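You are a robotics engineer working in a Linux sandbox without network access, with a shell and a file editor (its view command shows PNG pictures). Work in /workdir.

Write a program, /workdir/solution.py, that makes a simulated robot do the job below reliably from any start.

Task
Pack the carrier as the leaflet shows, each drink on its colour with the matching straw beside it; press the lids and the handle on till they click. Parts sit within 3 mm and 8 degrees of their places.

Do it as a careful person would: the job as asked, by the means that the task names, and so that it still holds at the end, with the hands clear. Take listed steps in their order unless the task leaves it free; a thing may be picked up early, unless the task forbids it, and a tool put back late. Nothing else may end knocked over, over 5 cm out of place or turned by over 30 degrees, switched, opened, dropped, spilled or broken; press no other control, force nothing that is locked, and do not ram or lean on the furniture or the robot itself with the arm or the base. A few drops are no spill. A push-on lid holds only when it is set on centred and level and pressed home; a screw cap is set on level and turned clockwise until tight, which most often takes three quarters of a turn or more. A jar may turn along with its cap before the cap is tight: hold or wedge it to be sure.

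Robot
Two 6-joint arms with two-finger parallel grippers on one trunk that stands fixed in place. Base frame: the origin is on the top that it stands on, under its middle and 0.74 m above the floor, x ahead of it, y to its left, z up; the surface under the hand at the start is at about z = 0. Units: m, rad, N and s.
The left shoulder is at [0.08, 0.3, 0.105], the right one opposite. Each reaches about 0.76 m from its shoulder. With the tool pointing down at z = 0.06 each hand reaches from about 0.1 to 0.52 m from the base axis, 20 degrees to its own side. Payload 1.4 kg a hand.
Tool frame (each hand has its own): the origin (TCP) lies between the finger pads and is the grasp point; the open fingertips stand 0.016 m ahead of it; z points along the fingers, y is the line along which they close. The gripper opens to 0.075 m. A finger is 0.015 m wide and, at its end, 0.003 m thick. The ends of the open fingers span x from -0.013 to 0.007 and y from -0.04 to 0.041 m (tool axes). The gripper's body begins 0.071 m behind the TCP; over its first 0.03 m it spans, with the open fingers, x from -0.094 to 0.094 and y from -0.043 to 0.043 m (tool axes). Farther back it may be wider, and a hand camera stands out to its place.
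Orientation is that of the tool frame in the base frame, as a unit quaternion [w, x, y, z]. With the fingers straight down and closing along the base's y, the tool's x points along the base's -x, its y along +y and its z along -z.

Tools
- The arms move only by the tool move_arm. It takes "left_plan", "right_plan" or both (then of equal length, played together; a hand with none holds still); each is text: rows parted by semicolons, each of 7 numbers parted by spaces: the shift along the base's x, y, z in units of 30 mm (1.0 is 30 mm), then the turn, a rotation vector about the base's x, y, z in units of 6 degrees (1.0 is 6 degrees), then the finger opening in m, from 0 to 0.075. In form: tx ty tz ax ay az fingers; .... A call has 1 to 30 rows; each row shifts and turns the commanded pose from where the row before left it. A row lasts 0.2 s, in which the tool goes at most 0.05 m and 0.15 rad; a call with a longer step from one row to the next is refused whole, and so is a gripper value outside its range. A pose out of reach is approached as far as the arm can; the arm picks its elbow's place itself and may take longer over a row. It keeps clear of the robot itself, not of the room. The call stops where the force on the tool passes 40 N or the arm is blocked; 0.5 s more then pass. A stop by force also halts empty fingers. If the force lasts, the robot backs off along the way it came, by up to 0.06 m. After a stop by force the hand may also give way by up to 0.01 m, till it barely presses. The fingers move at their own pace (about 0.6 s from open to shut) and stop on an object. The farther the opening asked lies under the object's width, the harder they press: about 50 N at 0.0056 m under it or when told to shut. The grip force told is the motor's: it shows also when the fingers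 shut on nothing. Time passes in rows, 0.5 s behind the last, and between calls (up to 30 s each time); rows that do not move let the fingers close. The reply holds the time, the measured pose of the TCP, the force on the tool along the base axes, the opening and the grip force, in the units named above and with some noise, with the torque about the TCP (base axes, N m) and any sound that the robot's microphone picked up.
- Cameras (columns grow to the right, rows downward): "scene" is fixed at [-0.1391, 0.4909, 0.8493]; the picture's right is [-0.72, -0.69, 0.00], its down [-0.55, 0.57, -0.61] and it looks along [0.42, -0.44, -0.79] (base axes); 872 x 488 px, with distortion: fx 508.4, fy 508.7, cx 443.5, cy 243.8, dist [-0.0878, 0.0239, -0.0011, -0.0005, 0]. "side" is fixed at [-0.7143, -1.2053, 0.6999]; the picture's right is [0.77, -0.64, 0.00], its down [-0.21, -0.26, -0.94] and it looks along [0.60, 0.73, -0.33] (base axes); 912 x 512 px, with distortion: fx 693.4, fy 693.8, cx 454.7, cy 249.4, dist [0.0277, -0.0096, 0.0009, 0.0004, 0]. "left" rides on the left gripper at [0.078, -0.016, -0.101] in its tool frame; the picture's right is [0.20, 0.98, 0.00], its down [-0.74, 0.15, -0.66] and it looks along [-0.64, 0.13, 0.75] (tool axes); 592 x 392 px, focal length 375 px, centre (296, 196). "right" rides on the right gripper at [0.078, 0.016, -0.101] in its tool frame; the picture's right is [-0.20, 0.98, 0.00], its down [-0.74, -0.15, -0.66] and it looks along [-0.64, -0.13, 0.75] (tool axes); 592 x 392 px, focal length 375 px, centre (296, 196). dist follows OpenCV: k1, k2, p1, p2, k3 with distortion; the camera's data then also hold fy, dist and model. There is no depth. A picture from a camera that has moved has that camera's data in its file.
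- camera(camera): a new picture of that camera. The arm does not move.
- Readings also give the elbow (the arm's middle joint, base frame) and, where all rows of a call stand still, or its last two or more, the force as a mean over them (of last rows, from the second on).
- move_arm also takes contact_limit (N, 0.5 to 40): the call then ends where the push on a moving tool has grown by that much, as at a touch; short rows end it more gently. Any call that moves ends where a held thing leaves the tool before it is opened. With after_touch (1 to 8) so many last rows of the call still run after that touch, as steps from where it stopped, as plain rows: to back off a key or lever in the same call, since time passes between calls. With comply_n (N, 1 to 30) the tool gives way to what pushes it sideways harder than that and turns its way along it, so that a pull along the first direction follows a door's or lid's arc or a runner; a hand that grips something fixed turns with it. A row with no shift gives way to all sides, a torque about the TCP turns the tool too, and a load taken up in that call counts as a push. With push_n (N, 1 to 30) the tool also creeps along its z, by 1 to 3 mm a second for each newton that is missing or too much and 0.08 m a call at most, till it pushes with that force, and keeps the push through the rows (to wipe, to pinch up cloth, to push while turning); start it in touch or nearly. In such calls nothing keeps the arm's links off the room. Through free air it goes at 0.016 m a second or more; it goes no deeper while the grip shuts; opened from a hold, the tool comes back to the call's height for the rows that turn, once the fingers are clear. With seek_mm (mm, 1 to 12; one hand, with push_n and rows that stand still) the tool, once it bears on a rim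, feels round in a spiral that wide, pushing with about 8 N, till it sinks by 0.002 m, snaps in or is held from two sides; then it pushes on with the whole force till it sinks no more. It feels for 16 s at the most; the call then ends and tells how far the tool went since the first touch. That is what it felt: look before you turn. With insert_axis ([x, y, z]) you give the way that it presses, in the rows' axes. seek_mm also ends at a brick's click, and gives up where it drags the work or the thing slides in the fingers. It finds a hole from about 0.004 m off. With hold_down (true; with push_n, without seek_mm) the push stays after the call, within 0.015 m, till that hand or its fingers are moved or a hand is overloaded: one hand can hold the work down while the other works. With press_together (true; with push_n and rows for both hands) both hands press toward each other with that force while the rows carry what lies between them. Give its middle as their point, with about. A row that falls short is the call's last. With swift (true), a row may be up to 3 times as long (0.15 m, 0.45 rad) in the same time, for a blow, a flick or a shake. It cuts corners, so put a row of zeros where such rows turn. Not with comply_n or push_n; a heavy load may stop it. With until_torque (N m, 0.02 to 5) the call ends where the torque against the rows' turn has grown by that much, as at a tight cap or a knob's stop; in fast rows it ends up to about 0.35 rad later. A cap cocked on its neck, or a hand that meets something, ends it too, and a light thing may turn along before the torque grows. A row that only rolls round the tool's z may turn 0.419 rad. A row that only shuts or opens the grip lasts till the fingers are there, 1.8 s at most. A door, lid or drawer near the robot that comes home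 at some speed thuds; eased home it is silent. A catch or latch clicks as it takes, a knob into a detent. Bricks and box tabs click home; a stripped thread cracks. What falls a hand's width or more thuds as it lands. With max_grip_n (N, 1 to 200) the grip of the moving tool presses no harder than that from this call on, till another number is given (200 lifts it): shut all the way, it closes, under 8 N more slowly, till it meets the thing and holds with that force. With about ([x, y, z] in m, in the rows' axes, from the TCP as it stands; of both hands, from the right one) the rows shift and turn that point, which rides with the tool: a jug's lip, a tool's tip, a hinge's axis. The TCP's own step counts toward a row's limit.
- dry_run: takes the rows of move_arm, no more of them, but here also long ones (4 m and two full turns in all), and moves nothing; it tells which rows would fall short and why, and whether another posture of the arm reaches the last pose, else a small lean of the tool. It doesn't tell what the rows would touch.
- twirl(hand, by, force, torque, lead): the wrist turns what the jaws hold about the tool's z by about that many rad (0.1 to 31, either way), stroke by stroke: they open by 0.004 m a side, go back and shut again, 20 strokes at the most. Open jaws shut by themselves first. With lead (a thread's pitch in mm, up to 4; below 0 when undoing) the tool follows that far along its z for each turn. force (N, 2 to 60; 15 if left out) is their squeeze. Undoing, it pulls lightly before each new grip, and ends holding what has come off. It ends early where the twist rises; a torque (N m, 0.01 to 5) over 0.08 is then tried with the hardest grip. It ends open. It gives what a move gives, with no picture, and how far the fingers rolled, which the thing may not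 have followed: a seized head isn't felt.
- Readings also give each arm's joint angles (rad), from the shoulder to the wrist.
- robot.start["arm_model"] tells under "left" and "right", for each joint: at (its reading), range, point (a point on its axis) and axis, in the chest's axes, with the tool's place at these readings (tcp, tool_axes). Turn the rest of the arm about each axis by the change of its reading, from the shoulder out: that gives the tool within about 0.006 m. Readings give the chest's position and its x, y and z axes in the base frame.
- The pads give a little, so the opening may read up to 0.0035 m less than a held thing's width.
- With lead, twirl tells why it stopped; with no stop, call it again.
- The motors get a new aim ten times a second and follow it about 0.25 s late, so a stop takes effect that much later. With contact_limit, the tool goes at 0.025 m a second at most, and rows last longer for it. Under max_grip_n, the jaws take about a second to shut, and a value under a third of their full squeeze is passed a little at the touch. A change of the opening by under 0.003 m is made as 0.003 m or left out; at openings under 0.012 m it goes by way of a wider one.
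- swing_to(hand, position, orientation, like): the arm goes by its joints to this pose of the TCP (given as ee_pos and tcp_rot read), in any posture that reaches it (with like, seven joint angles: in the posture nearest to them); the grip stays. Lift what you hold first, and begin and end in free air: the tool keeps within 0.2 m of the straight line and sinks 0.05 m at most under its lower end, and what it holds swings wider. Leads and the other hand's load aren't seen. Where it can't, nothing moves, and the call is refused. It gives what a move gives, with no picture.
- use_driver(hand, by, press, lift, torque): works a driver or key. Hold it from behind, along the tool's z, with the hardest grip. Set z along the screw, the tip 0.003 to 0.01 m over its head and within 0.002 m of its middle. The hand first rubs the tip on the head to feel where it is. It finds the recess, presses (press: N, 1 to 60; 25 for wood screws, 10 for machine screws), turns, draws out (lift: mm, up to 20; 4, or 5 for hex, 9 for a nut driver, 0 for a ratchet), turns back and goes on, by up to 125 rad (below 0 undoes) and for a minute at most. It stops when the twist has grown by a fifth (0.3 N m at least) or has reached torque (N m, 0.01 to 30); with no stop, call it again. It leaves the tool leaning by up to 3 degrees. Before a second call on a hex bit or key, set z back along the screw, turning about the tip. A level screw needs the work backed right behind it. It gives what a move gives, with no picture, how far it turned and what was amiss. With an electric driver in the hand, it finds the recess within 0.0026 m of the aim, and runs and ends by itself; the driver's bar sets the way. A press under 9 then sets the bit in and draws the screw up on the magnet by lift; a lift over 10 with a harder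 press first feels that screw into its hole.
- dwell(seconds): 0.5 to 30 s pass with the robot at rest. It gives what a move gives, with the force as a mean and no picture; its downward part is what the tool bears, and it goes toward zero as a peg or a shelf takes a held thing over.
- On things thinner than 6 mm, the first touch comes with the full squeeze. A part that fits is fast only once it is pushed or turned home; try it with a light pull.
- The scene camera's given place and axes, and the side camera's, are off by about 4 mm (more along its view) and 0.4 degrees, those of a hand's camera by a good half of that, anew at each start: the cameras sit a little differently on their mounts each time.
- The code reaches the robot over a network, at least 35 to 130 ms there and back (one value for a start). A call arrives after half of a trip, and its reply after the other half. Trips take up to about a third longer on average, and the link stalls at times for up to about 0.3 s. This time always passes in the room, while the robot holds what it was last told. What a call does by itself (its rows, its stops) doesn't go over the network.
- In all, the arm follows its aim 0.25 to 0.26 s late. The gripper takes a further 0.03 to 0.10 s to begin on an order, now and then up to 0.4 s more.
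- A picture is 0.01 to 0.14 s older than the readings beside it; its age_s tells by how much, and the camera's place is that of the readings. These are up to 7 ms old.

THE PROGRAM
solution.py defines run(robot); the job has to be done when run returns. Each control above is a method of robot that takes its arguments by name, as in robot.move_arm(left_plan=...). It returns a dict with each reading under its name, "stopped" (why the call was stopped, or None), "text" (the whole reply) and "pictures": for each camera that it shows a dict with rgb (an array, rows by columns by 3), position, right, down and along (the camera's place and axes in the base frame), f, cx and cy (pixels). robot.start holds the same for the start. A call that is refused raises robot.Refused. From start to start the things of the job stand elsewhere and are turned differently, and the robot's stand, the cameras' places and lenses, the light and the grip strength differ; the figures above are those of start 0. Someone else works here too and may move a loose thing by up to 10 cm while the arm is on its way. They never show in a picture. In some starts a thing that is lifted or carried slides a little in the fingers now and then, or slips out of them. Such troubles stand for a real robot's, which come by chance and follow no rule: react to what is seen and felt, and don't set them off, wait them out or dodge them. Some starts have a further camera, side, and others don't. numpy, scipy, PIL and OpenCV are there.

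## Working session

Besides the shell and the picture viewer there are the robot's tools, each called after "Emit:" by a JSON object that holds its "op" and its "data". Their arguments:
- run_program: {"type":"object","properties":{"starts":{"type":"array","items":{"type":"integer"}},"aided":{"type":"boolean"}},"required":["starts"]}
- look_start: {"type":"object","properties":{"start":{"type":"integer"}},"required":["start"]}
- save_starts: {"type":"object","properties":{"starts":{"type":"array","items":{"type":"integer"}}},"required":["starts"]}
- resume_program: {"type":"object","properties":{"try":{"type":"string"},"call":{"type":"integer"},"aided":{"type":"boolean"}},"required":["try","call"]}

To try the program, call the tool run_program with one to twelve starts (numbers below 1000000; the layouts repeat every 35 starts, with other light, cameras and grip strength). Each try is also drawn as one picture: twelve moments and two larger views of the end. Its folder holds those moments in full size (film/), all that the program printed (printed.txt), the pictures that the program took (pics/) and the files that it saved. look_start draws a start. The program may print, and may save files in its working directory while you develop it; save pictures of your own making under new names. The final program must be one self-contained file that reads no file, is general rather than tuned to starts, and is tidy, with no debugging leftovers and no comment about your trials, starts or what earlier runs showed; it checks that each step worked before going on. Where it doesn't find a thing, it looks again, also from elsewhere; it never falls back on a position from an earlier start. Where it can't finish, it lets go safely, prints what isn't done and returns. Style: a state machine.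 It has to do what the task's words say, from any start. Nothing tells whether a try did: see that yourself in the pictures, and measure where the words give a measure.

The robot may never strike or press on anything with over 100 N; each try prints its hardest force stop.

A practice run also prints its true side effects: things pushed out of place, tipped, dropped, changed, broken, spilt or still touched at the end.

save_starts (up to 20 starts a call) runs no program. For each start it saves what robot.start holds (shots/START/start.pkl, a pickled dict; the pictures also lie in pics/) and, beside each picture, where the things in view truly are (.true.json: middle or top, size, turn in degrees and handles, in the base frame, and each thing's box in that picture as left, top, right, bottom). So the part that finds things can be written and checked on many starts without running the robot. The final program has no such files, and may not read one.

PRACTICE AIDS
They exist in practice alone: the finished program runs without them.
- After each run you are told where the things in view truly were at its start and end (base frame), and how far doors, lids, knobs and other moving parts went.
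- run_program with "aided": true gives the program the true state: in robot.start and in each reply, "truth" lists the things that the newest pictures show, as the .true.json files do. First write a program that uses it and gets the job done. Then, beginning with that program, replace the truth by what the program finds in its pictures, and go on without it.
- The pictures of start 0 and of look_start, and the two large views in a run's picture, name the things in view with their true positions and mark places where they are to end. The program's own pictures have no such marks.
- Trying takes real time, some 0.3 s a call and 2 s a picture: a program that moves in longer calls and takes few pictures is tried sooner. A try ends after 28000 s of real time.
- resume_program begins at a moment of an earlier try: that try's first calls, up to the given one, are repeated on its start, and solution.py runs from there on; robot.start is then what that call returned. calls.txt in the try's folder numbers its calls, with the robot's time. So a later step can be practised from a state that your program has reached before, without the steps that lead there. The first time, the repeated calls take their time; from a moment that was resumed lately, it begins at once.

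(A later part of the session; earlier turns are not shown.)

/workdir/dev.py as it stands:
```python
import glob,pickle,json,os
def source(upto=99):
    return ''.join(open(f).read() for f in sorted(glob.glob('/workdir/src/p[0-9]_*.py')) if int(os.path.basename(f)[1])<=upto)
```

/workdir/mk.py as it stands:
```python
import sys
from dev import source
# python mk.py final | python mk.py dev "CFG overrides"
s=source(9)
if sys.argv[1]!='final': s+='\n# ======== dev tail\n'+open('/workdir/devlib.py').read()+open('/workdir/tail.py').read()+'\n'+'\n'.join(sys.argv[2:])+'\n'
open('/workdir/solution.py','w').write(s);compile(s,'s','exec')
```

```bash
cd /workdir && cat src/p8_job.py
```

```text
# ---------------------------------------------------------------- the job

State = Enum("State", "RAISE SURVEY CHOOSE APPROACH GRASP LIFT CARRY SHOW ALIGN INSERT TOUCH PRESS WITHDRAW RELEASE CHECK RECOVER LET_GO INSPECT FINISH DONE")
TABLE_GRID = np.array([(x, y, z) for x in np.arange(0.1, 0.52, 0.04) for y in np.arange(-0.6, 0.75, 0.04) for z in (0.0, 0.09)])
LID_SEAT = 78.5 * MM
BETWEEN_ARMS = np.array([0.3, 0.0, 0.16])
MOST_STRAIN, LEAST_PRESS = 0.21, 20     # rad that a joint's aim may lead; N under which a click isn't to be expected
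MOST_SETBACKS, MOST_LOOKS = 10, 40      # for one task; for one part that isn't found


@dataclass(eq=False)
class Task:
    """One seat to fill: the step of the leaflet and the parts that would do."""
    name: str
    step: int
    parts: list
    seat: Seat
    clicked: Thing = None
    setbacks: int = 0

    def __post_init__(self):
        for part in self.parts:
            part.seats.append(self.seat)


def leaflet():
    """All parts, and the tasks that the leaflet sets."""
    carrier = Thing("carrier", CARRIER)
    drinks = {colour: Thing(f"{colour} drink", drink(colour)) for colour in COLOURS}
    lids = [Thing(f"lid {k + 1}", LID) for k in range(len(COLOURS))]

    def into_carrier(step_number, thing, place):
        return Task(thing.name, step_number, [thing], Seat(carrier, pose(np.array([*place, FLOOR]) * MM), thing.kind.depth))

    tasks = [into_carrier(2, drinks[colour], WELLS[colour]) for colour in COLOURS]
    tasks += [Task(f"lid of the {colour} drink", 3, lids, Seat(drinks[colour], pose(LID_SEAT * UP), LID.depth)) for colour in COLOURS]
    tasks += [into_carrier(4, Thing("bottle", BOTTLE), (107, 0)), into_carrier(4, Thing("ice pack", PACK), (0, 0))]
    tasks += [into_carrier(5, Thing(f"{colour} straw", straw(colour)), SOCKETS[colour]) for colour in COLOURS]
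    tasks += [into_carrier(6, Thing("handle", HANDLE), (0, 0))]
    return [carrier] + list(dict.fromkeys(part for task in tasks for part in task.parts)), tasks


def tolerance(shift_mm, turn_deg):
    """The matrix that scales an error so that it is one at these sizes."""
    return np.sqrt(inverse(spread(shift_mm, turn_deg)))


class Job:
    """The state machine. Each state is a method that returns the next state."""

    def __init__(self, robot):
        self.arms = [Arm(robot, side) for side in JOINT_SIGN]
        things, self.tasks = leaflet()
        self.belief = Belief(self.arms, things)
        self.pilot = Pilot(self.belief)
        self.carrier = self.belief.carrier
        self.times_seen = np.zeros(len(TABLE_GRID))
        self.task = self.part = self.plan = self.arm = self.goal = None
        self.spin = np.eye(4)               # how the part is turned in its seat
        self.clear_height = 0.0             # at which the part is free of where it stood
        self.entries = self.troubles = 0    # with the present grip
        self.seen_from_aside = False
        self.stray_setbacks = self.inspections = 0

    def run(self, state=State.RAISE):
        while state is not State.DONE:
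            try:
                state = getattr(self, f"on_{state.name.lower()}")()
            except (Blocked, np.linalg.LinAlgError) as trouble:
                state = self.setback(trouble)
        for task in self.tasks:
            if not self.done(task):
                print(f"not done: {task.name}")

    # ---- helpers

    def setback(self, why, then=State.RECOVER):
        print(f"{self.task.name if self.task else 'looking round'}: {why}")
        self.troubles += 1
        if self.task:
            self.task.setbacks += 1
        else:
            self.stray_setbacks += 1
        return then if max(self.troubles, self.stray_setbacks) < 2 * MOST_SETBACKS else State.FINISH

    def sits(self, part, seat):
        sideways, up, tilt = self.belief.offset(part, seat)
        return sideways < 5 * MM and up < max(5 * MM, 0.4 * seat.depth) and tilt < 8 * DEG

    def done(self, task):
        return any(part.parent is task.seat.host and not part.missing and (task.clicked is part if part.kind.press else self.sits(part, task.seat))
                   for part in task.parts)

    def spare_parts(self, task):
        """The parts that a task could be done with now."""
        host = task.seat.host
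        ready = host.local is not None and not host.missing and (host is self.carrier or host.parent is self.carrier)
        parts = [part for part in task.parts if ready and part.local is not None and not part.missing and part.parent in (None, host)]
        return [part for part in parts if part.parent is host] or parts

    def holding(self):
        return self.part is not None and self.part.parent is self.arm and self.arm.gripped > 0

    def clicked(self):
        if self.part.kind.press and self.goal is self.task.seat and "snap" in self.arm.heard:
            self.task.clicked = self.part
        return self.task.clicked is self.part

    def entered(self):
        """Whether the part in the hand has gone down into its goal."""
        sideways, up, tilt = self.belief.offset(self.part, self.goal)
        upright = self.belief.where(self.part)[2, 2] > np.cos(6 * DEG)
        return up < max(3.6 * MM, 0.3 * self.goal.depth) and (self.goal.host is None or sideways < 4 * MM and tilt < 5 * DEG and upright)

    def other_arm(self):
        return next(arm for arm in self.arms if arm is not self.arm)

    def grasp_pose(self, back=0.0):
        return self.belief.where(self.part) @ self.plan.hold @ pose(-back * UP)

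    def in_hand(self):
        return inverse(self.belief.where(self.arm)) @ self.belief.where(self.part)

    def seat_pose(self, height):
        """The tool's pose with the part that high over its goal."""
        return pose(height * UP) @ self.belief.where(self.goal) @ self.spin @ inverse(self.in_hand())

    def entry_pose(self):
        """The tool's pose just over the goal's rim, from which a dip takes the part in squarely."""
        return self.pilot.before_dip(self.arm, self.seat_pose(self.goal.depth - 2 * MM), self.in_hand()[:3, 3], 7 * MM)

    def look_at(self, parts):
        """Looks at parts from a new place."""
        targets = np.vstack([apply(self.belief.where(part), part.kind.skin[RANDOM.integers(len(part.kind.skin), size=30)]) for part in parts])
        self.pilot.inspect(self.arms, targets, (0.17, 0.32))

    def in_doubt(self):
        return self.goal.host is not None and norm(self.belief.doubt(self.part, self.goal.host)[:2]) > 0.9 * MM

    def look_from_aside(self):
        """Has the free hand look at the held part, at its foot above all, across the other camera's line of sight."""
        skin, where = self.part.kind.skin, self.belief.where(self.part)
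        shuns = unit(where[:3, 3] - self.belief.camera(self.arm)[:3, 3])
        self.seen_from_aside = any(self.pilot.inspect([self.other_arm()], apply(where, skin), distances, np.exp(-skin[:, 2] / 0.03), shuns)
                                   for distances in ((0.15, 0.3), (0.25, 0.45)))
        self.pilot.park(self.other_arm())

    def interest(self, wanted):
        """How much a look at each point of the table's grid is worth."""
        def near(things, radius):
            places = np.array([self.belief.where(thing)[:3, 3] for thing in things]).reshape(-1, 1, 3)
            return np.exp(-0.5 * (norm((TABLE_GRID - places)[..., :2], axis=2) / radius) ** 2).max(0, initial=0)

        if self.carrier.local is None:
            return np.exp(-np.abs(TABLE_GRID - [0.35, 0.1, 0]).sum(1) / 0.1) * 0.3 ** self.times_seen
        loose = [thing for thing in self.belief.known() if thing.parent is None and thing is not self.carrier]
        missing = [thing for thing in wanted if thing.missing]
        worth = 0.01 + any(thing.local is None for thing in wanted) * (0.15 + near(loose, 0.07))
        worth += 3 * near(missing, 0.06) + 0.3 * near(missing, 0.2)
        worth += 3 * near([thing for thing in wanted if thing.local is not None and not thing.missing], 0.03)
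        return worth * 0.3 ** self.times_seen

    # ---- states

    def on_raise(self):
        for arm in self.arms:
            arm.follow([arm.q - 0.5 * np.eye(6)[1]], LADEN)
            arm.set_jaws(OPEN)
        return State.SURVEY

    def on_survey(self):
        """Looks round until every part has been seen twice, and the carrier by both hands."""
        idle = [arm for arm in self.arms if self.pilot.load(arm) is None]
        blind = [arm for arm in idle if not self.belief.carrier_views[arm]]
        for thing in self.belief.things:
            thing.vain_looks = thing.vain_looks + 1 if not thing.found or thing is self.carrier and blind else 0
        wanted = [thing for thing in self.belief.things if 0 < thing.vain_looks <= MOST_LOOKS]
        self.pilot.floor = TALLEST if wanted else 0.0
        if not wanted:
            self.times_seen[:] = 0
            return State.CHOOSE
        if blind and self.carrier in wanted and self.carrier.local is not None and not self.carrier.missing:
            seen = self.pilot.inspect(blind, apply(self.belief.where(self.carrier), CARRIER.rims["rim"][0][::8]), (0.2, 0.32))
        else:
            seen = self.pilot.inspect(idle, TABLE_GRID, (0.24, 0.38), self.interest(wanted))
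        if seen:
            self.times_seen += self.belief.sees(*seen, TABLE_GRID)
        return State.SURVEY

    def on_choose(self):
        """Picks the next seat of the leaflet's current step, and the best way to fill it."""
        if self.holding():
            return State.CARRY
        self.task = self.part = None
        waiting = [task for task in self.tasks if task.setbacks < MOST_SETBACKS and self.spare_parts(task) and not self.done(task)]
        if not waiting:
            return State.INSPECT
        self.task = min(waiting, key=lambda task: (task.step, task.setbacks // 3, -self.belief.where(task.seat)[0, 3]))
        seat, whim, self.troubles = self.task.seat, 0.5 * max(0, self.task.setbacks - 1), 0
        for part in sorted(self.spare_parts(self.task), key=lambda part: self.belief.offset(part, seat)[0]):
            pushable = part.kind.crown and self.sits(part, seat) and self.task.setbacks % 4 != 3
            self.part, self.plan = part, pushable and best_push(self.belief, part, seat, whim) or best_plan(self.belief, part, seat, whim)
            if self.plan:
                break
        else:
            self.part.missing = self.part.parent is None
            return self.setback("no grip reaches both the part and its seat", State.SURVEY)
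        self.arm, self.goal = self.plan.arm, self.plan.goal
        self.arm.heard = ""
        self.belief.heed = [self.carrier, self.part, self.task.seat.host]
        return State.APPROACH if self.plan.grip else State.TOUCH

    def on_approach(self):
        """Brings the open fingers round the part, looking again at each stage."""
        arm, part = self.arm, self.part
        planned, first_look = self.belief.where(part), self.belief.looks + 1
        self.pilot.park(self.other_arm())
        arm.set_jaws(self.plan.opening)
        if not self.pilot.travel(arm, self.pilot.space(arm).joints(self.grasp_pose(BACK_OFF))):
            return self.setback("no way to the part", State.SURVEY)
        for back in (0.03, 0.0):
            self.belief.look(arm)
            part.missing |= back == 0 and part.parent is None and part.seen_at < first_look
            if part.missing or norm(apply(self.belief.where(part) - planned, part.kind.skin), axis=1).max() > 0.02:
                return self.setback("the part isn't where it was")
            if self.done(self.task):
                return State.RECOVER
            self.pilot.slide(arm, self.grasp_pose(back))
        return State.GRASP

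    def on_grasp(self):
        arm, part, grip = self.arm, self.part, self.plan.grip
        self.belief.look(arm)
        if norm(self.pilot.error(arm, self.grasp_pose(), np.zeros(3))[:3]) > 0.018:
            return self.setback("the part isn't between the fingers")
        axes = np.kron(np.eye(2), self.grasp_pose()[:3, :3].T)
        self.pilot.settle(arm, self.grasp_pose(), np.zeros(3), tolerance((1.8, 1.0, 1.8), (1.2, 3, 1.2)) @ axes)
        arm.set_jaws(0, part.kind.squeeze)
        if abs(arm.opening / MM - grip.width) > 6:
            part.missing = True
            return self.setback(f"the fingers closed to {arm.opening / MM:.0f} mm")
        resting = part.parent is self.goal.host and part.kind.press and self.sits(part, self.goal)
        self.spin = about(UP, np.pi * (self.belief.where(part)[:3, 0] @ self.belief.where(self.goal)[:3, 0] < 0))
        if part.kind.round:
            self.spin = about(UP, twist_of(inverse(self.belief.where(self.goal)) @ self.belief.where(part))[5])
        self.clear_height = self.belief.where(part)[2, 3] + lift_height(part)
        self.belief.leave_stand(part)
        self.belief.take(part, arm, grip)
        arm.gripped = min(way.width for way in part.kind.grips) * MM
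        self.task.clicked, self.entries, self.troubles = None, 0, 0
        return State.PRESS if resting else State.LIFT

    def on_lift(self):
        """Raises the part, and once more if it is seen to have slid down in the fingers."""
        for _ in range(2):
            short = self.clear_height - self.belief.where(self.part)[2, 3]
            if short > 0.012:
                self.pilot.slide(self.arm, pose(short * UP) @ self.belief.where(self.arm))
                self.belief.look(self.arm)
        return State.CARRY

    def on_carry(self):
        """Takes the part to just over its goal, turned the way that leaves the hand most room."""
        if self.troubles >= 3:
            self.goal = self.part.home
        elif self.carrier.missing:
            return self.setback("the carrier isn't where it was", State.SURVEY)
        self.pilot.park(self.other_arm())
        space = Space(self.belief, self.arm, self.arm.opening + JAW_ROOM / 2, ignore=[self.part])
        turns, height = spins(self.part.kind), self.goal.depth + self.part.kind.droop + HOVER
        costs = space.effort(pick_stages(self.belief.where(self.goal) @ turns @ inverse(self.in_hand()), height), least=0.0)
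        for k in np.argsort(costs)[:4]:
            self.spin = turns[k]
            if np.isfinite(costs[k]) and self.pilot.travel(self.arm, space.joints(self.seat_pose(height))):
                self.entries = 0
                return State.ALIGN
        return self.setback("no way to the seat")

    def on_show(self):
        """Holds a part out between the arms, where the other hand can see how it sits in the fingers."""
        space = self.pilot.space(self.arm)
        tools = pose(BETWEEN_ARMS) @ about(UP, np.arange(0, 360, 15) * DEG) @ inverse(self.in_hand())
        costs = space.effort(tools[:, None])
        if np.isfinite(costs.min()) and self.pilot.travel(self.arm, space.joints(tools[costs.argmin()])):
            self.look_from_aside()
        return State.CARRY

    def on_align(self):
        """Measures the part against its goal, with the other hand's camera too if need be, and centres it over the rim."""
        arm, part, goal = self.arm, self.part, self.goal
        self.belief.look(arm)
        sideways, _, tilt = self.belief.offset(part, goal)
        if goal.host and (self.carrier.missing or goal.host.missing) or sideways > 0.02 or tilt > 12 * DEG:
            return self.setback("the part isn't over its seat")
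        self.pilot.slide(arm, self.entry_pose())
        self.belief.look(arm)
        if self.in_doubt() or self.entries > 0:
            self.look_from_aside()
        dither = pose(RANDOM.normal(size=3) * [1, 1, 0] * 0.8 * MM * (self.entries > 1))
        scale = tolerance((0.8, 0.8, 2.5), (1.5, 1.5, 10 if part.kind.round else 0.8))
        self.entries += 1
        left_over = self.pilot.settle(arm, dither @ self.entry_pose(), self.in_hand()[:3, 3], scale, tries=12)
        return State.INSERT if left_over < 1.5 + 0.5 * self.entries else State.WITHDRAW

    def on_insert(self):
        arm, part, goal = self.arm, self.part, self.goal
        self.pilot.dip(arm, self.in_hand()[:3, 3], self.belief.offset(part, goal)[1] - max(goal.depth - 14 * MM, -2 * MM))
        if goal.depth > 0.01 and self.belief.offset(part, goal)[1] < goal.depth - 4 * MM:
            self.pilot.slide(arm, self.seat_pose(-3 * MM), SLOW / 2)
        self.belief.look(arm)
        if not self.entered() and self.in_doubt():
            self.look_from_aside()
        if self.entered():
            return State.PRESS if part.kind.press and goal is self.task.seat else State.RELEASE
        if goal.host and goal.depth > 0.01:
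            self.belief.feel_rim(part, goal)
        return State.WITHDRAW

    def on_touch(self):
        """Sets the shut fingertips on a part that sits in its seat but hasn't clicked."""
        arm = self.arm

        def over(height):
            return pose(height * UP) @ self.grasp_pose()

        self.pilot.park(self.other_arm())
        arm.set_jaws(0, 25)
        if not self.pilot.travel(arm, self.pilot.space(arm).joints(over(BACK_OFF / 2))):
            return self.setback("no way to the part", State.SURVEY)
        self.belief.look(arm)
        self.pilot.slide(arm, over(8 * MM))
        self.belief.look(arm)
        if self.part.missing or not self.sits(self.part, self.goal):
            return self.setback("the part isn't where it was")
        tip = apply(inverse(self.plan.hold), self.part.kind.crown * UP[None])[0]
        self.pilot.settle(arm, self.pilot.before_dip(arm, over(0), tip, 5 * MM), tip, tolerance((1.2, 1.2, 2.5), 5))
        self.pilot.dip(arm, tip, 7 * MM)
        return State.PRESS

    def on_press(self):
        """Presses ever harder until the click. Without one the part is let go, so that it settles, and is pressed another way."""
        arm = self.arm
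        start, strain = arm.aim.copy(), self.pilot.strain(arm, self.in_hand()[:3, 3], -UP)
        most = min(self.part.kind.press, MOST_STRAIN / np.abs(strain).max())
        steps_left = 2
        for level in np.linspace(0.25, 1, 7) * most if most > LEAST_PRESS else []:
            arm.send(np.linspace(arm.aim, start + level * strain, 4)[1:])
            steps_left -= self.clicked()
            if not steps_left:
                break
        arm.relax()
        if self.clicked():
            return State.RELEASE
        self.belief.look(arm)
        return State.WITHDRAW if self.holding() and not self.entered() else State.RELEASE

    def on_withdraw(self):
        """Lifts a part off the rim for another try; a drink that it has tilted drops back."""
        goal = self.goal
        self.pilot.slide(self.arm, pose((goal.depth + HOVER - self.belief.offset(self.part, goal)[1]) * UP) @ self.belief.where(self.arm))
        if goal.host and goal.host.seats:
            self.belief.give(goal.host, goal.host.seats[0])
        if self.entries >= 2 and not self.seen_from_aside:
            return self.setback("the part doesn't go in, and the other hand can't see it there", State.SHOW)
        return State.ALIGN if self.entries < 4 else self.setback("the part doesn't go in")

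    def on_release(self):
        arm = self.arm
        self.belief.give(self.part, self.goal)
        if self.plan.grip:
            arm.set_jaws(arm.opening + JAW_ROOM * (0.6 if self.goal.host else 1), self.part.kind.squeeze)
        self.pilot.slide(arm, self.belief.where(arm) @ pose(-BACK_OFF * UP))
        return State.CHECK

    def on_check(self):
        """Sees that the part is where it was left."""
        first_look = self.belief.looks + 1
        self.belief.look(self.arm)
        for _ in range(2):
            if self.part.seen_at < first_look:
                self.look_at([self.part])
        if self.done(self.task):
            return State.SURVEY
        if self.goal is not self.task.seat or self.sits(self.part, self.goal) and not self.part.missing:
            return self.setback("set down, to be taken up another way", State.SURVEY)
        return self.setback("the part doesn't sit in its place", State.SURVEY)

    def on_recover(self):
        """Gets the hand clear after trouble."""
        if self.part is None:
            return State.SURVEY
        arm = self.arm
        arm.relax()
        if (self.holding() or not self.plan.grip) and self.clicked():
            return State.RELEASE
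        if self.holding() and self.troubles >= 6:
            return State.LET_GO
        if self.holding():
            self.pilot.ease(arm, max(0.01, self.goal.depth + HOVER - self.belief.offset(self.part, self.goal)[1]) * UP)
            return State.SURVEY
        if self.part.parent is arm:
            self.belief.lose(self.part)
        arm.set_jaws(max(self.plan.opening, arm.opening + JAW_ROOM / 2))
        self.pilot.ease(arm, -BACK_OFF * self.belief.where(arm)[:3, 2])
        return State.SURVEY

    def on_let_go(self):
        """Lowers a part that can't be brought anywhere as far as it goes, and leaves it there."""
        if self.troubles < 8:
            self.pilot.ease(self.arm, -0.2 * UP)
        self.arm.set_jaws(self.plan.opening)
        return State.RECOVER

    def on_inspect(self):
        """Looks the packed carrier over once more."""
        self.belief.heed, first_look = self.belief.things, self.belief.looks + 1
        done = [task for task in self.tasks if self.done(task)]
        self.inspections += 1
        for _ in range(4):
            unseen = [thing for thing in self.belief.things if thing.parent is not None and thing.seen_at < first_look]
            if unseen:
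                self.look_at(unseen)
        return State.FINISH if self.inspections > 2 or all(self.done(task) for task in done) else State.SURVEY

    def on_finish(self):
        """Leaves both hands empty and clear of the work."""
        for arm in self.arms:
            with contextlib.suppress(Blocked):
                if arm.gripped:
                    self.pilot.ease(arm, -0.2 * UP)
                    arm.set_jaws(arm.opening + JAW_ROOM)
                    self.belief.lose(self.pilot.load(arm))
                self.pilot.park(arm)
        return State.DONE


def run(robot):
    Job(robot).run()
```

```bash
cd /workdir && cat src/p4_arm.py src/p7_pilot.py && cat tail.py devlib.py
```

```text
# ---------------------------------------------------------------- driving an arm

STIFFNESS = np.array([80, 80, 80, 10, 10, 10])
FRICTION_LAG = np.array([0.005, 0.006, 0.004, 0.011, 0.010, 0.008])
LOAD_LAG = np.array([0, 0.002, 0.002, 0, 0, 0])      # more for each N m that a joint bears
LEAST_SLIP = np.array([0.003, 0.004, 0.007, 0.005, 0.003, 0.004])
STEADY_LEAD = np.array([np.inf] * 4 + [0.006, 0.005])      # under which a joint stays stuck while others move
ROW_TIME, ROW_SHIFT, ROW_TURN = 0.2, 0.03, 6 * DEG


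def friction_lag(q):
    return FRICTION_LAG + LOAD_LAG * np.abs(weight_torque(q))


class Blocked(Exception):
    """A move was stopped or refused."""


class Arm:
    """One arm, steered in the joint angles that it reads. Friction keeps each joint behind its aim, so the aim
    leads the goal by that lag in the direction of travel, plus a bias that is learnt as the arm moves."""

    def __init__(self, robot, side):
        self.robot, self.side = robot, side
        model = robot.start["arm_model"][side]
        self.base = np.multiply(model["point"][0], [1, 1, 0]) + robot.start["chest position"]
        self.limits = np.sort((np.array(model["range"])[JOINTS].T - JOINT_ZERO) * JOINT_SIGN[side], axis=0)
        self.mount = camera_mount(side)
        self.bias = -LOAD_LAG
        self.jaws, self.heard = OPEN, ""
        self.gripped = 0.0      # the least width of a held part
        self.read(robot.start)
        self.aim = self.q.copy()

    def read(self, reply):
        self.reply = reply
        self.q = (np.array(reply[f"{self.side}_joint angles"])[JOINTS] - JOINT_ZERO) * JOINT_SIGN[self.side]
        tool, axes, places = forward(self.q)
        levers = np.cross(axes, tool[:3, 3] - places).T
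        miss = reply[f"{self.side}_ee_pos"] - self.base - tool[:3, 3]
        self.q += levers.T @ np.linalg.solve(levers @ levers.T + 0.01 * np.eye(3), miss)
        self.opening = reply[f"{self.side}_opening"]

    def shoot(self):
        picture = self.robot.camera(camera=self.side)["pictures"][self.side]
        camera = frame(picture["right"], picture["down"], picture["along"], picture["position"] - self.base)
        q = backward(camera @ inverse(self.mount))
        if np.isfinite(q).all():
            self.q = q
        return picture

    def send(self, aims, **options):
        """Plays joint aims, one to a row unless that would be too long a step."""
        knots = np.vstack([self.aim, np.clip(aims, self.limits[0] + 0.004, self.limits[1] - 0.004)])
        tools = forward(knots)[0]
        sizes = np.maximum(norm(np.diff(tools[:, :3, 3], axis=0), axis=1) / 0.045, norm(np.diff(tools[:, :3, :3], axis=0), axis=(1, 2)) / 0.19)
        aims = np.vstack([np.linspace(a, b, int(size) + 2)[1:] for a, b, size in zip(knots, knots[1:], sizes)])
        for first in range(0, len(aims), 30):
            batch = aims[first:first + 30]
            tools = forward(np.vstack([self.aim, batch]))[0]
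            shifts = np.diff(tools[:, :3, 3], axis=0) / ROW_SHIFT
            turns = Rotation.from_matrix(tools[1:, :3, :3] @ tools[:-1, :3, :3].swapaxes(1, 2)).as_rotvec() / ROW_TURN
            rows = ";".join(" ".join(f"{number:.5f}" for number in (*row, self.jaws)) for row in np.c_[shifts, turns])
            try:
                reply = self.robot.move_arm(**{f"{self.side}_plan": rows}, **options)
            except self.robot.Refused as refusal:
                raise Blocked(f"the {self.side} arm refused a move: {refusal}") from None
            self.read(reply)
            self.heard += reply["text"]
            self.aim = self.q.copy() if reply["stopped"] else batch[-1]
            if self.opening < self.gripped - 6 * MM:
                self.gripped = 0.0
                raise Blocked("the part has left the fingers")
            if reply["stopped"]:
                raise Blocked(f"the {self.side} arm {reply['stopped']}")
            if "out of reach" in reply["text"]:
                self.aim_here()
                raise Blocked(f"the {self.side} arm fell short")

    def aim_here(self):
        """Rows are steps from the last aim. Where that is in doubt, this makes the arm's own pose its aim."""
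        position, orientation, like = (self.reply[f"{self.side}_{name}"] for name in ("ee_pos", "tcp_rot", "joint angles"))
        self.aim = self.q.copy()
        with contextlib.suppress(self.robot.Refused):
            self.read(self.robot.swing_to(hand=self.side, position=list(position), orientation=list(orientation), like=list(like)))

    def follow(self, path, speed, rest=1):
        """Goes along a path of joint angles, starting and ending gently."""
        knots = np.vstack([self.q, path])
        fine = np.vstack([np.linspace(a, b, 12, endpoint=False) for a, b in zip(knots, knots[1:])] + [knots[-1]])
        tools = forward(fine)[0]
        lengths = np.max([norm(np.diff(tools[:, :3, 3], axis=0), axis=1), 0.2 * norm(np.diff(tools[:, :3, :3], axis=0), axis=(1, 2)),
                          0.25 * np.abs(np.diff(fine, axis=0)).max(1)], axis=0)
        run = np.r_[0, (lengths + 1e-9).cumsum()]
        count = int(run[-1] / (speed * ROW_TIME)) + 1
        pace = np.convolve(np.ones(count), [1, 1, 1] if count > 2 else [1])
        goals = np.stack([np.interp(pace.cumsum() / pace.sum() * run[-1], run, joint) for joint in fine.T], 1)
        aims, last, lead = [], self.q, self.bias + (self.aim - self.q - self.bias).clip(-STEADY_LEAD, STEADY_LEAD)
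        for goal, lag in zip(goals, friction_lag(goals)):
            moving = np.abs(goal - last) > 0.002
            lead = np.where(moving, self.bias + lag * np.sign(goal - last), lead)
            last = np.where(moving, goal, last)
            aims.append(last + lead)
        self.send(np.array(aims + aims[-1:] * rest))

    def creep(self, change):
        """Turns the joints with a non-zero change by about that much, and learns from how far they went."""
        goal, way = self.q + change, np.sign(change)
        lag = friction_lag(goal) * way
        aim = goal + self.bias + lag
        aim = np.where((aim - self.aim) * way > LEAST_SLIP, aim, self.aim + LEAST_SLIP * way)
        self.send(aim[None])
        slipped = (self.q - goal + change) * way > 0.002
        self.bias += 0.3 * slipped * (aim - self.q - lag - self.bias).clip(-0.012, 0.012)

    def relax(self):
        """Takes the strain off the joints where they are."""
        self.send(np.linspace(self.aim, self.q + self.bias, int(np.abs(self.aim - self.q).max() / 0.02) + 2)[1:])

    def set_jaws(self, opening, force=200):
        self.jaws, self.gripped = float(np.clip(opening, 0, OPEN)), 0.0
        self.send(self.aim[None], max_grip_n=force)


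# ---------------------------------------------------------------- moving by the belief

FAST, LADEN, SLOW = 0.16, 0.11, 0.04
LANDING_NOISE = np.array([2.0, 2.5, 3.0, 3.0, 2.5, 2.5]) / 1000
SMALLEST_STEP = np.array([4, 4, 8, 6, 4, 4]) / 1000
JOINT_SETS = np.array(list(itertools.product((0, 1), repeat=6)))[1:]


def best_joint_steps(rates, error):
    """The joint steps that leave the least error, given that a joint can't step finely and lands roughly."""
    designs = rates * JOINT_SETS[:, None]
    steps = np.linalg.solve(designs.swapaxes(1, 2) @ designs + np.eye(6) / 0.03 ** 2, (error @ designs)[..., None])[..., 0]
    steps = np.sign(steps) * np.maximum(np.abs(steps), SMALLEST_STEP) * JOINT_SETS
    costs = ((steps @ rates.T - error) ** 2).sum(1) + JOINT_SETS @ (norm(rates, axis=0) * LANDING_NOISE) ** 2
    return steps[costs.argmin()]


class Pilot:
    """Moves the arms to true poses, as far as the belief knows them."""

    def __init__(self, belief):
        self.belief = belief
        self.floor = TALLEST      # ways are kept over this height

    def load(self, arm):
        return next((thing for thing in self.belief.things if thing.parent is arm), None)

    def space(self, arm, droop=0.0):
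        return Space(self.belief, arm, arm.opening, self.load(arm), floor=self.floor, droop=droop)

    def travel(self, arm, goal):
        """Goes to a posture round all obstacles. False if there is no way."""
        load = self.load(arm)
        route = self.space(arm, load.kind.droop if load else 0.0).route(self.belief.joints(arm), goal)
        for posture in [] if route is None else route:
            arm.follow([self.belief.readings(arm, posture)], LADEN if load else FAST)
        return route is not None

    def slide(self, arm, tool, speed=SLOW):
        """Moves the tool in a straight line to a pose, or as far as it reaches."""
        start = self.belief.where(arm)
        tools = start @ step(np.linspace(0, 1, 7)[1:, None] * twist_of(inverse(start) @ tool))
        path = backward(inverse(self.belief.base(arm)) @ tools)
        path = path[np.isfinite(path).all(1)]
        if len(path):
            arm.follow(self.belief.readings(arm, path), speed)

    def ease(self, arm, shift):
        """Shifts the tool by so much, or as far as the room round it doesn't get tighter."""
        space = self.space(arm)
        q = space.joints(pose(np.linspace(0, 1, 25)[:, None] * shift) @ self.belief.where(arm))
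        q = q[np.logical_and.accumulate(np.isfinite(q).all(1))]
        if len(q):
            gaps = space.clearance(q)
            self.slide(arm, space.tools(q[np.logical_and.accumulate(gaps >= min(gaps[0] - 3 * MM, 2 * MM))][-1]))

    def levers(self, arm, point):
        """How each joint shifts a point of the tool and turns the tool, in the table's axes."""
        at = apply(self.belief.where(arm), np.array([point]))[0]
        return adjoint(pose(-at)) @ self.belief.rates(arm)[:, self.belief.slots[arm][OFFSET]]

    def dip(self, arm, point, depth):
        """Lowers a point of the tool by the shoulder alone. The other joints stay stuck, so it doesn't wander sideways."""
        arm.follow([arm.q - depth / self.levers(arm, point)[2, 1] * np.eye(6)[1]], SLOW / 2)

    def before_dip(self, arm, tool, point, depth):
        """The pose from which a dip of that depth ends at the tool pose given."""
        at, lever = pose(apply(tool, np.array([point]))[0]), self.levers(arm, point)[:, 1]
        return at @ step(depth * lever / lever[2]) @ inverse(at) @ tool

    def error(self, arm, tool, point):
        """The shift of a point of the tool and the turn, in the table's axes, that lead to a pose."""
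        now = self.belief.where(arm)
        return np.r_[((tool - now) @ [*point, 1])[:3], twist_of(tool @ inverse(now))[3:]]

    def settle(self, arm, tool, point, scale, tries=8):
        """Creeps until the error, multiplied by the matrix `scale`, is under one. Returns what is left of it."""
        for attempt in range(tries + 1):
            error = scale @ self.error(arm, tool, point)
            if norm(error) < 1 + 0.06 * attempt or attempt == tries:
                return norm(error)
            arm.creep(best_joint_steps(scale @ self.levers(arm, point), error))

    def strain(self, arm, point, force):
        """How far the joints' aims have to lead for a point of the tool to bear on something with a force (N, table's axes)."""
        return force @ self.levers(arm, point)[:3] / STIFFNESS

    def park(self, arm):
        return np.abs(self.belief.joints(arm) - PARKED[arm.side]).max() < 0.15 or self.travel(arm, PARKED[arm.side])

    def inspect(self, arms, targets, distances, weights=None, shuns=None):
        """Has the best placed of the arms look at the target points. Returns that arm and its picture, or None."""
        weights = np.ones(len(targets)) if weights is None else weights
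        choices = [(share, arm, q) for arm in arms for share, q in self.space(arm).viewpoints(targets, weights, distances, shuns)[:3]]
        for _, arm, q in sorted(choices, key=lambda choice: -choice[0]):
            if self.travel(arm, q):
                return arm, self.belief.look(arm)
        return None


import os,sys,traceback,types
STOP_STEP=99;MAX_REC=4;RESUME=None;HOOK=lambda *a:0
class Spy:
    def __init__(s,robot):
        s.r=robot;s.Refused=robot.Refused;s.start=robot.start;s.n=0;s.truth=[];s.t=0;s.calls=[];s.F=0
    def __getattr__(s,k):
        f=getattr(s.r,k)
        def g(**kw):
            s.n+=1;r=f(**kw)
            if 'time' in r:s.t=r['time']
            if r.get('pictures'):s.truth=r.get('truth') or [];s.pic=r['pictures']
            if k!='camera':
                s.F=np.array(r[(kw.get('hand') or next(x for x in kw if x.endswith('_plan'))[:-5])+'_wrist_force'])
                ex=[l for l in r['text'].split('\n') if l.strip() and 'stops so far' not in l and not l.split(':')[0].replace('left_','').replace('right_','') in('time','ee_pos','tcp_rot','wrist_force','mean force','wrist_torque','opening','gripper_force','joint angles','elbow','head pan, tilt','chest position','chest axes') and 'joints allow' not in l]
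                if ex or r['stopped']:LOG('   TEXT',r['stopped'],ex)
            return r
        return g
_lf=None
def LOG(*a):
    global _lf
    if _lf is None:_lf=open('log.txt','w')
    _lf.write(' '.join(str(x) for x in a)+'\n');_lf.flush()
class Pk(pickle.Pickler):
    def persistent_id(s,o):
        if isinstance(o,Spy):return 'robot'
        if isinstance(o,Kind):return 'kind:'+o.name+':'+str(o.solids[0].colour)
        if isinstance(o,type) and o.__name__ in OWN:return 'cls:'+o.__name__
OWN=('Job','Task','Thing','Arm','Belief','Pilot','Plan','Grip','Solid','Seat')
def save(job,name,**kw):
    with open(name,'wb') as f:Pk(f).dump(dict(job=job,**kw))
def load(name,robot=None):
    K={'kind:'+t.kind.name+':'+str(t.kind.solids[0].colour):t.kind for t in leaflet()[0]}
    class U(pickle.Unpickler):
        def persistent_load(s,p):return robot if p=='robot' else globals()[p[4:]] if p.startswith('cls:') else K[p]
    return U(open(name,'rb')).load()
Pk.reducer_override=lambda s,o:(_new,(type(o),),o.__dict__) if type(o).__name__ in OWN and not isinstance(o,type) else NotImplemented
import copyreg;_new=copyreg.__newobj__
def run(robot):
    spy=Spy(robot);os.makedirs('ov',exist_ok=True);os.makedirs('st',exist_ok=True);state=State.RAISE
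    if RESUME:
        LOG('resume')
        d=load(RESUME,spy);job=d['job'];state=State[d['state']];spy.n=d['n']
    else: job=Job(spy)
    b=job.belief;_look=Belief.look;trace_absorb(LOG)
    def rel(t,h):
        x,y=nearest(b,t,spy.truth),nearest(b,h,spy.truth)
        return None if x[0] is None or y[0] is None else (x[1]-y[1])*1000
    def look(s,arm):
        t0=time.process_time();_shoot=arm.shoot
        def shoot():
            p=_shoot();del arm.shoot;save(job,'st/look%03d.pkl'%(s.looks+1),side=arm.side,pic={k:v for k,v in p.items()},truth=spy.truth,n=spy.n);return p
        arm.shoot=shoot;v=_look(s,arm);cv2.imwrite('ov/%03d.jpg'%s.looks,overlay(s,arm,v),[1,92]);o=''
        if job.part is not None and job.part.local is not None:
            x,e=nearest(b,job.part,spy.truth);o='part %s seen %d'%(job.part.name,job.part.seen_at==s.looks)
            if x:o+=' true %s tilt %s yaw %s err-vs-host %s'%(np.array(x['centre'])*1000,x['tilt'],x['yaw'],rel(job.part,job.task.seat.host))
            if job.part.parent is not None:
                L=inverse(b.where(job.goal))@b.where(job.part);o+=' | off %s tilt %.1f doubt %s'%(L[:3,3]*1000,b.offset(job.part,job.goal)[2]/DEG,b.doubt(job.part,job.goal.host)[:3]*1000)
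        LOG('  look',s.looks,arm.side,'%.1fs'%(time.process_time()-t0),o,'missing',[t.name for t in s.known() if t.missing],'unknown',sum(t.local is None for t in s.things));return v
    Belief.look=look
    _sight=Belief.sight
    def sight(s,view,arm,t):
        w0=inverse(s.where(t.parent))@s.where(t);_sight(s,view,arm,t);d=twist_of(inverse(w0)@inverse(s.where(t.parent))@s.where(t))
        if t.sightings>3 and (norm(d[:3])>4*MM or norm(d[3:5])>3*DEG):LOG('  SHIFT',t.name,'held' if isinstance(t.parent,Arm) else 'seat' if t.parent else 'table',d[:3]*1000,d[3:]/DEG)
    Belief.sight=sight
    _settle=Pilot.settle
    def settle(s,arm,tool,point,scale,*a,**k):
        n=spy.n;e0=s.error(arm,tool,point);r=_settle(s,arm,tool,point,scale,*a,**k);e=s.error(arm,tool,point)
        LOG('  settle %d steps'%(spy.n-n),e0[:3]*1000,e0[3:]/DEG,'->',e[:3]*1000,e[3:]/DEG,'%.1f'%r);return r
    Pilot.settle=settle
    _send=Arm.send
    def send(a,aims,**k):
        q0=a.q.copy()
        try:_send(a,aims,**k)
        finally:
            spy.calls.append(dict(n=spy.n,side=a.side,q0=q0,q=a.q.copy(),aim=a.aim.copy(),rows=len(aims),F=spy.F,op=a.opening,state=cur[0]))
            if cur[0] in('TOUCH','PRESS','INSERT','LIFT','RELEASE','WITHDRAW'):LOG('   send',len(aims),'tcp',b.where(a)[:3,3]*1000,'lag',(a.aim-a.q)*1000,'F',spy.F,'op %.1f'%(a.opening*1000))
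    Arm.send=send;cur=['']
    def wrap(st):
        f=getattr(Job,'on_'+st.name.lower())
        def g(s):
            cur[0]=st.name;save(job,'st/%04d_%s.pkl'%(spy.n,st.name),state=st.name,n=spy.n);HOOK(s,st,spy)
            LOG(st.name,'call',spy.n,'t %.0f'%spy.t,(s.task.name+' '+s.arm.side+' lean %.0f grip %s %s op %.1f'%(np.degrees(np.arctan2(-s.plan.hold[2,0],-s.plan.hold[2,2])),s.plan.grip and s.plan.grip.point,'' if s.goal is s.task.seat else 'SPOT',s.arm.opening*1000)) if s.task and s.plan else '')
            if st is State.APPROACH and s.task.step>STOP_STEP:return State.DONE
            return f(s)
        setattr(Job,'on_'+st.name.lower(),g)
    for st in State:
        if st is not State.DONE:wrap(st)
    _sb=Job.setback
    def sb(s,why,*a):LOG('SETBACK',why);return _sb(s,why,*a)
    Job.setback=sb
    _r=Job.on_recover;cnt=[0]
    def rec(s):
        cnt[0]+=1
        return State.DONE if cnt[0]>MAX_REC else _r(s)
    Job.on_recover=rec
    try:job.run(state)
    except Exception:LOG(traceback.format_exc());print(traceback.format_exc()[-600:])
    pickle.dump(spy.calls,open('calls.pkl','wb'));print('done',sum(job.done(t) for t in job.tasks),'calls',spy.n,'looks',b.looks)
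# dev helpers; exec'd after source()
import pickle,json,time
np.set_printoptions(precision=1,suppress=True,linewidth=200)
def all_things():
    T=[Thing('carrier',CARRIER)]
    T+=[Thing(c+' drink',drink(c)) for c in COLOURS]+[Thing('lid %d'%k,LID) for k in range(4)]
    T+=[Thing('bottle',BOTTLE),Thing('ice pack',PACK)]+[Thing(c+' straw',straw(c)) for c in COLOURS]+[Thing('handle',HANDLE)]
    return T
TN={'carrier':'cup carrier','drink':'jelly drink','lid':'drink lid','bottle':'syrup bottle','ice pack':'tall ice pack','straw':'wide straw','handle':'carrier handle'}
def mid(b,t):
    c=np.vstack([s.corners for s in t.kind.solids]);return apply(b.where(t),((c.min(0)+c.max(0))/2)[None])[0]
def nearest(b,t,TH):
    c=[x for x in TH if x['name']==TN[t.kind.name]]
    if not c:return None,None
    m=mid(b,t);x=min(c,key=lambda x:norm(m-x['centre']));return x,m-x['centre']
def overlay(b,arm,view,scale=1):
    im=np.clip(view.rgb[...,::-1],0,255).astype(np.uint8).copy()
    im=cv2.resize(im,None,fx=scale,fy=scale,interpolation=cv2.INTER_CUBIC)
    for t in b.known():
        w=inverse(b.camera(arm))@b.where(t)
        e=outline(view,t.solids,t.kind.rims,w,b.seen_from(arm,[t]))
        col=(0,0,255) if t.missing else (0,255,0) if t.seen_at==b.looks else (255,255,0)
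        for p in view.project(e.points): 
            x,y=np.rint((p+.5)*scale-.5).astype(int);im[y,x]=col
            if scale>1: im[y:y+2,x:x+2]=col
    return im
def trace_absorb(out=print):
    _a=Belief.absorb
    def absorb(s,arm,node,found):
        exp,rates=s.relative(arm,node);soft=np.eye(6);I=soft@found.information
        d=twist_of(inverse(exp)@found.where);pull=soft@found.pull+I@d;C=rates@s.covariance@rates.T
        Ci=np.linalg.pinv(I,rcond=1e-9);nis=pull@Ci@np.linalg.solve(np.eye(6)+I@C,pull)
        _a(s,arm,node,found)
        out('    ',getattr(node,'name','fingers'),'n',found.count,'sup %.2f'%found.support,'nis %.0f'%nis,d[:3]*1000,d[3:]/DEG)
    Belief.absorb=absorb
```

```bash
cd /workdir && python mk.py dev && tail -5 solution.py && wc solution.py
```

```text
    try:job.run(state)
    except Exception:LOG(traceback.format_exc());print(traceback.format_exc()[-600:])
    pickle.dump(spy.calls,open('calls.pkl','wb'));print('done',sum(job.done(t) for t in job.tasks),'calls',spy.n,'looks',b.looks)


  2140  13291 114418 solution.py
```

```bash
cd /workdir && python mk.py dev "MAX_REC=25" && cp -r src src_bak6 && df -h /workdir | tail -1 && du -sh runs
```

```text
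/dev/vda        252G   18G   64G  22% /
16G	runs
```

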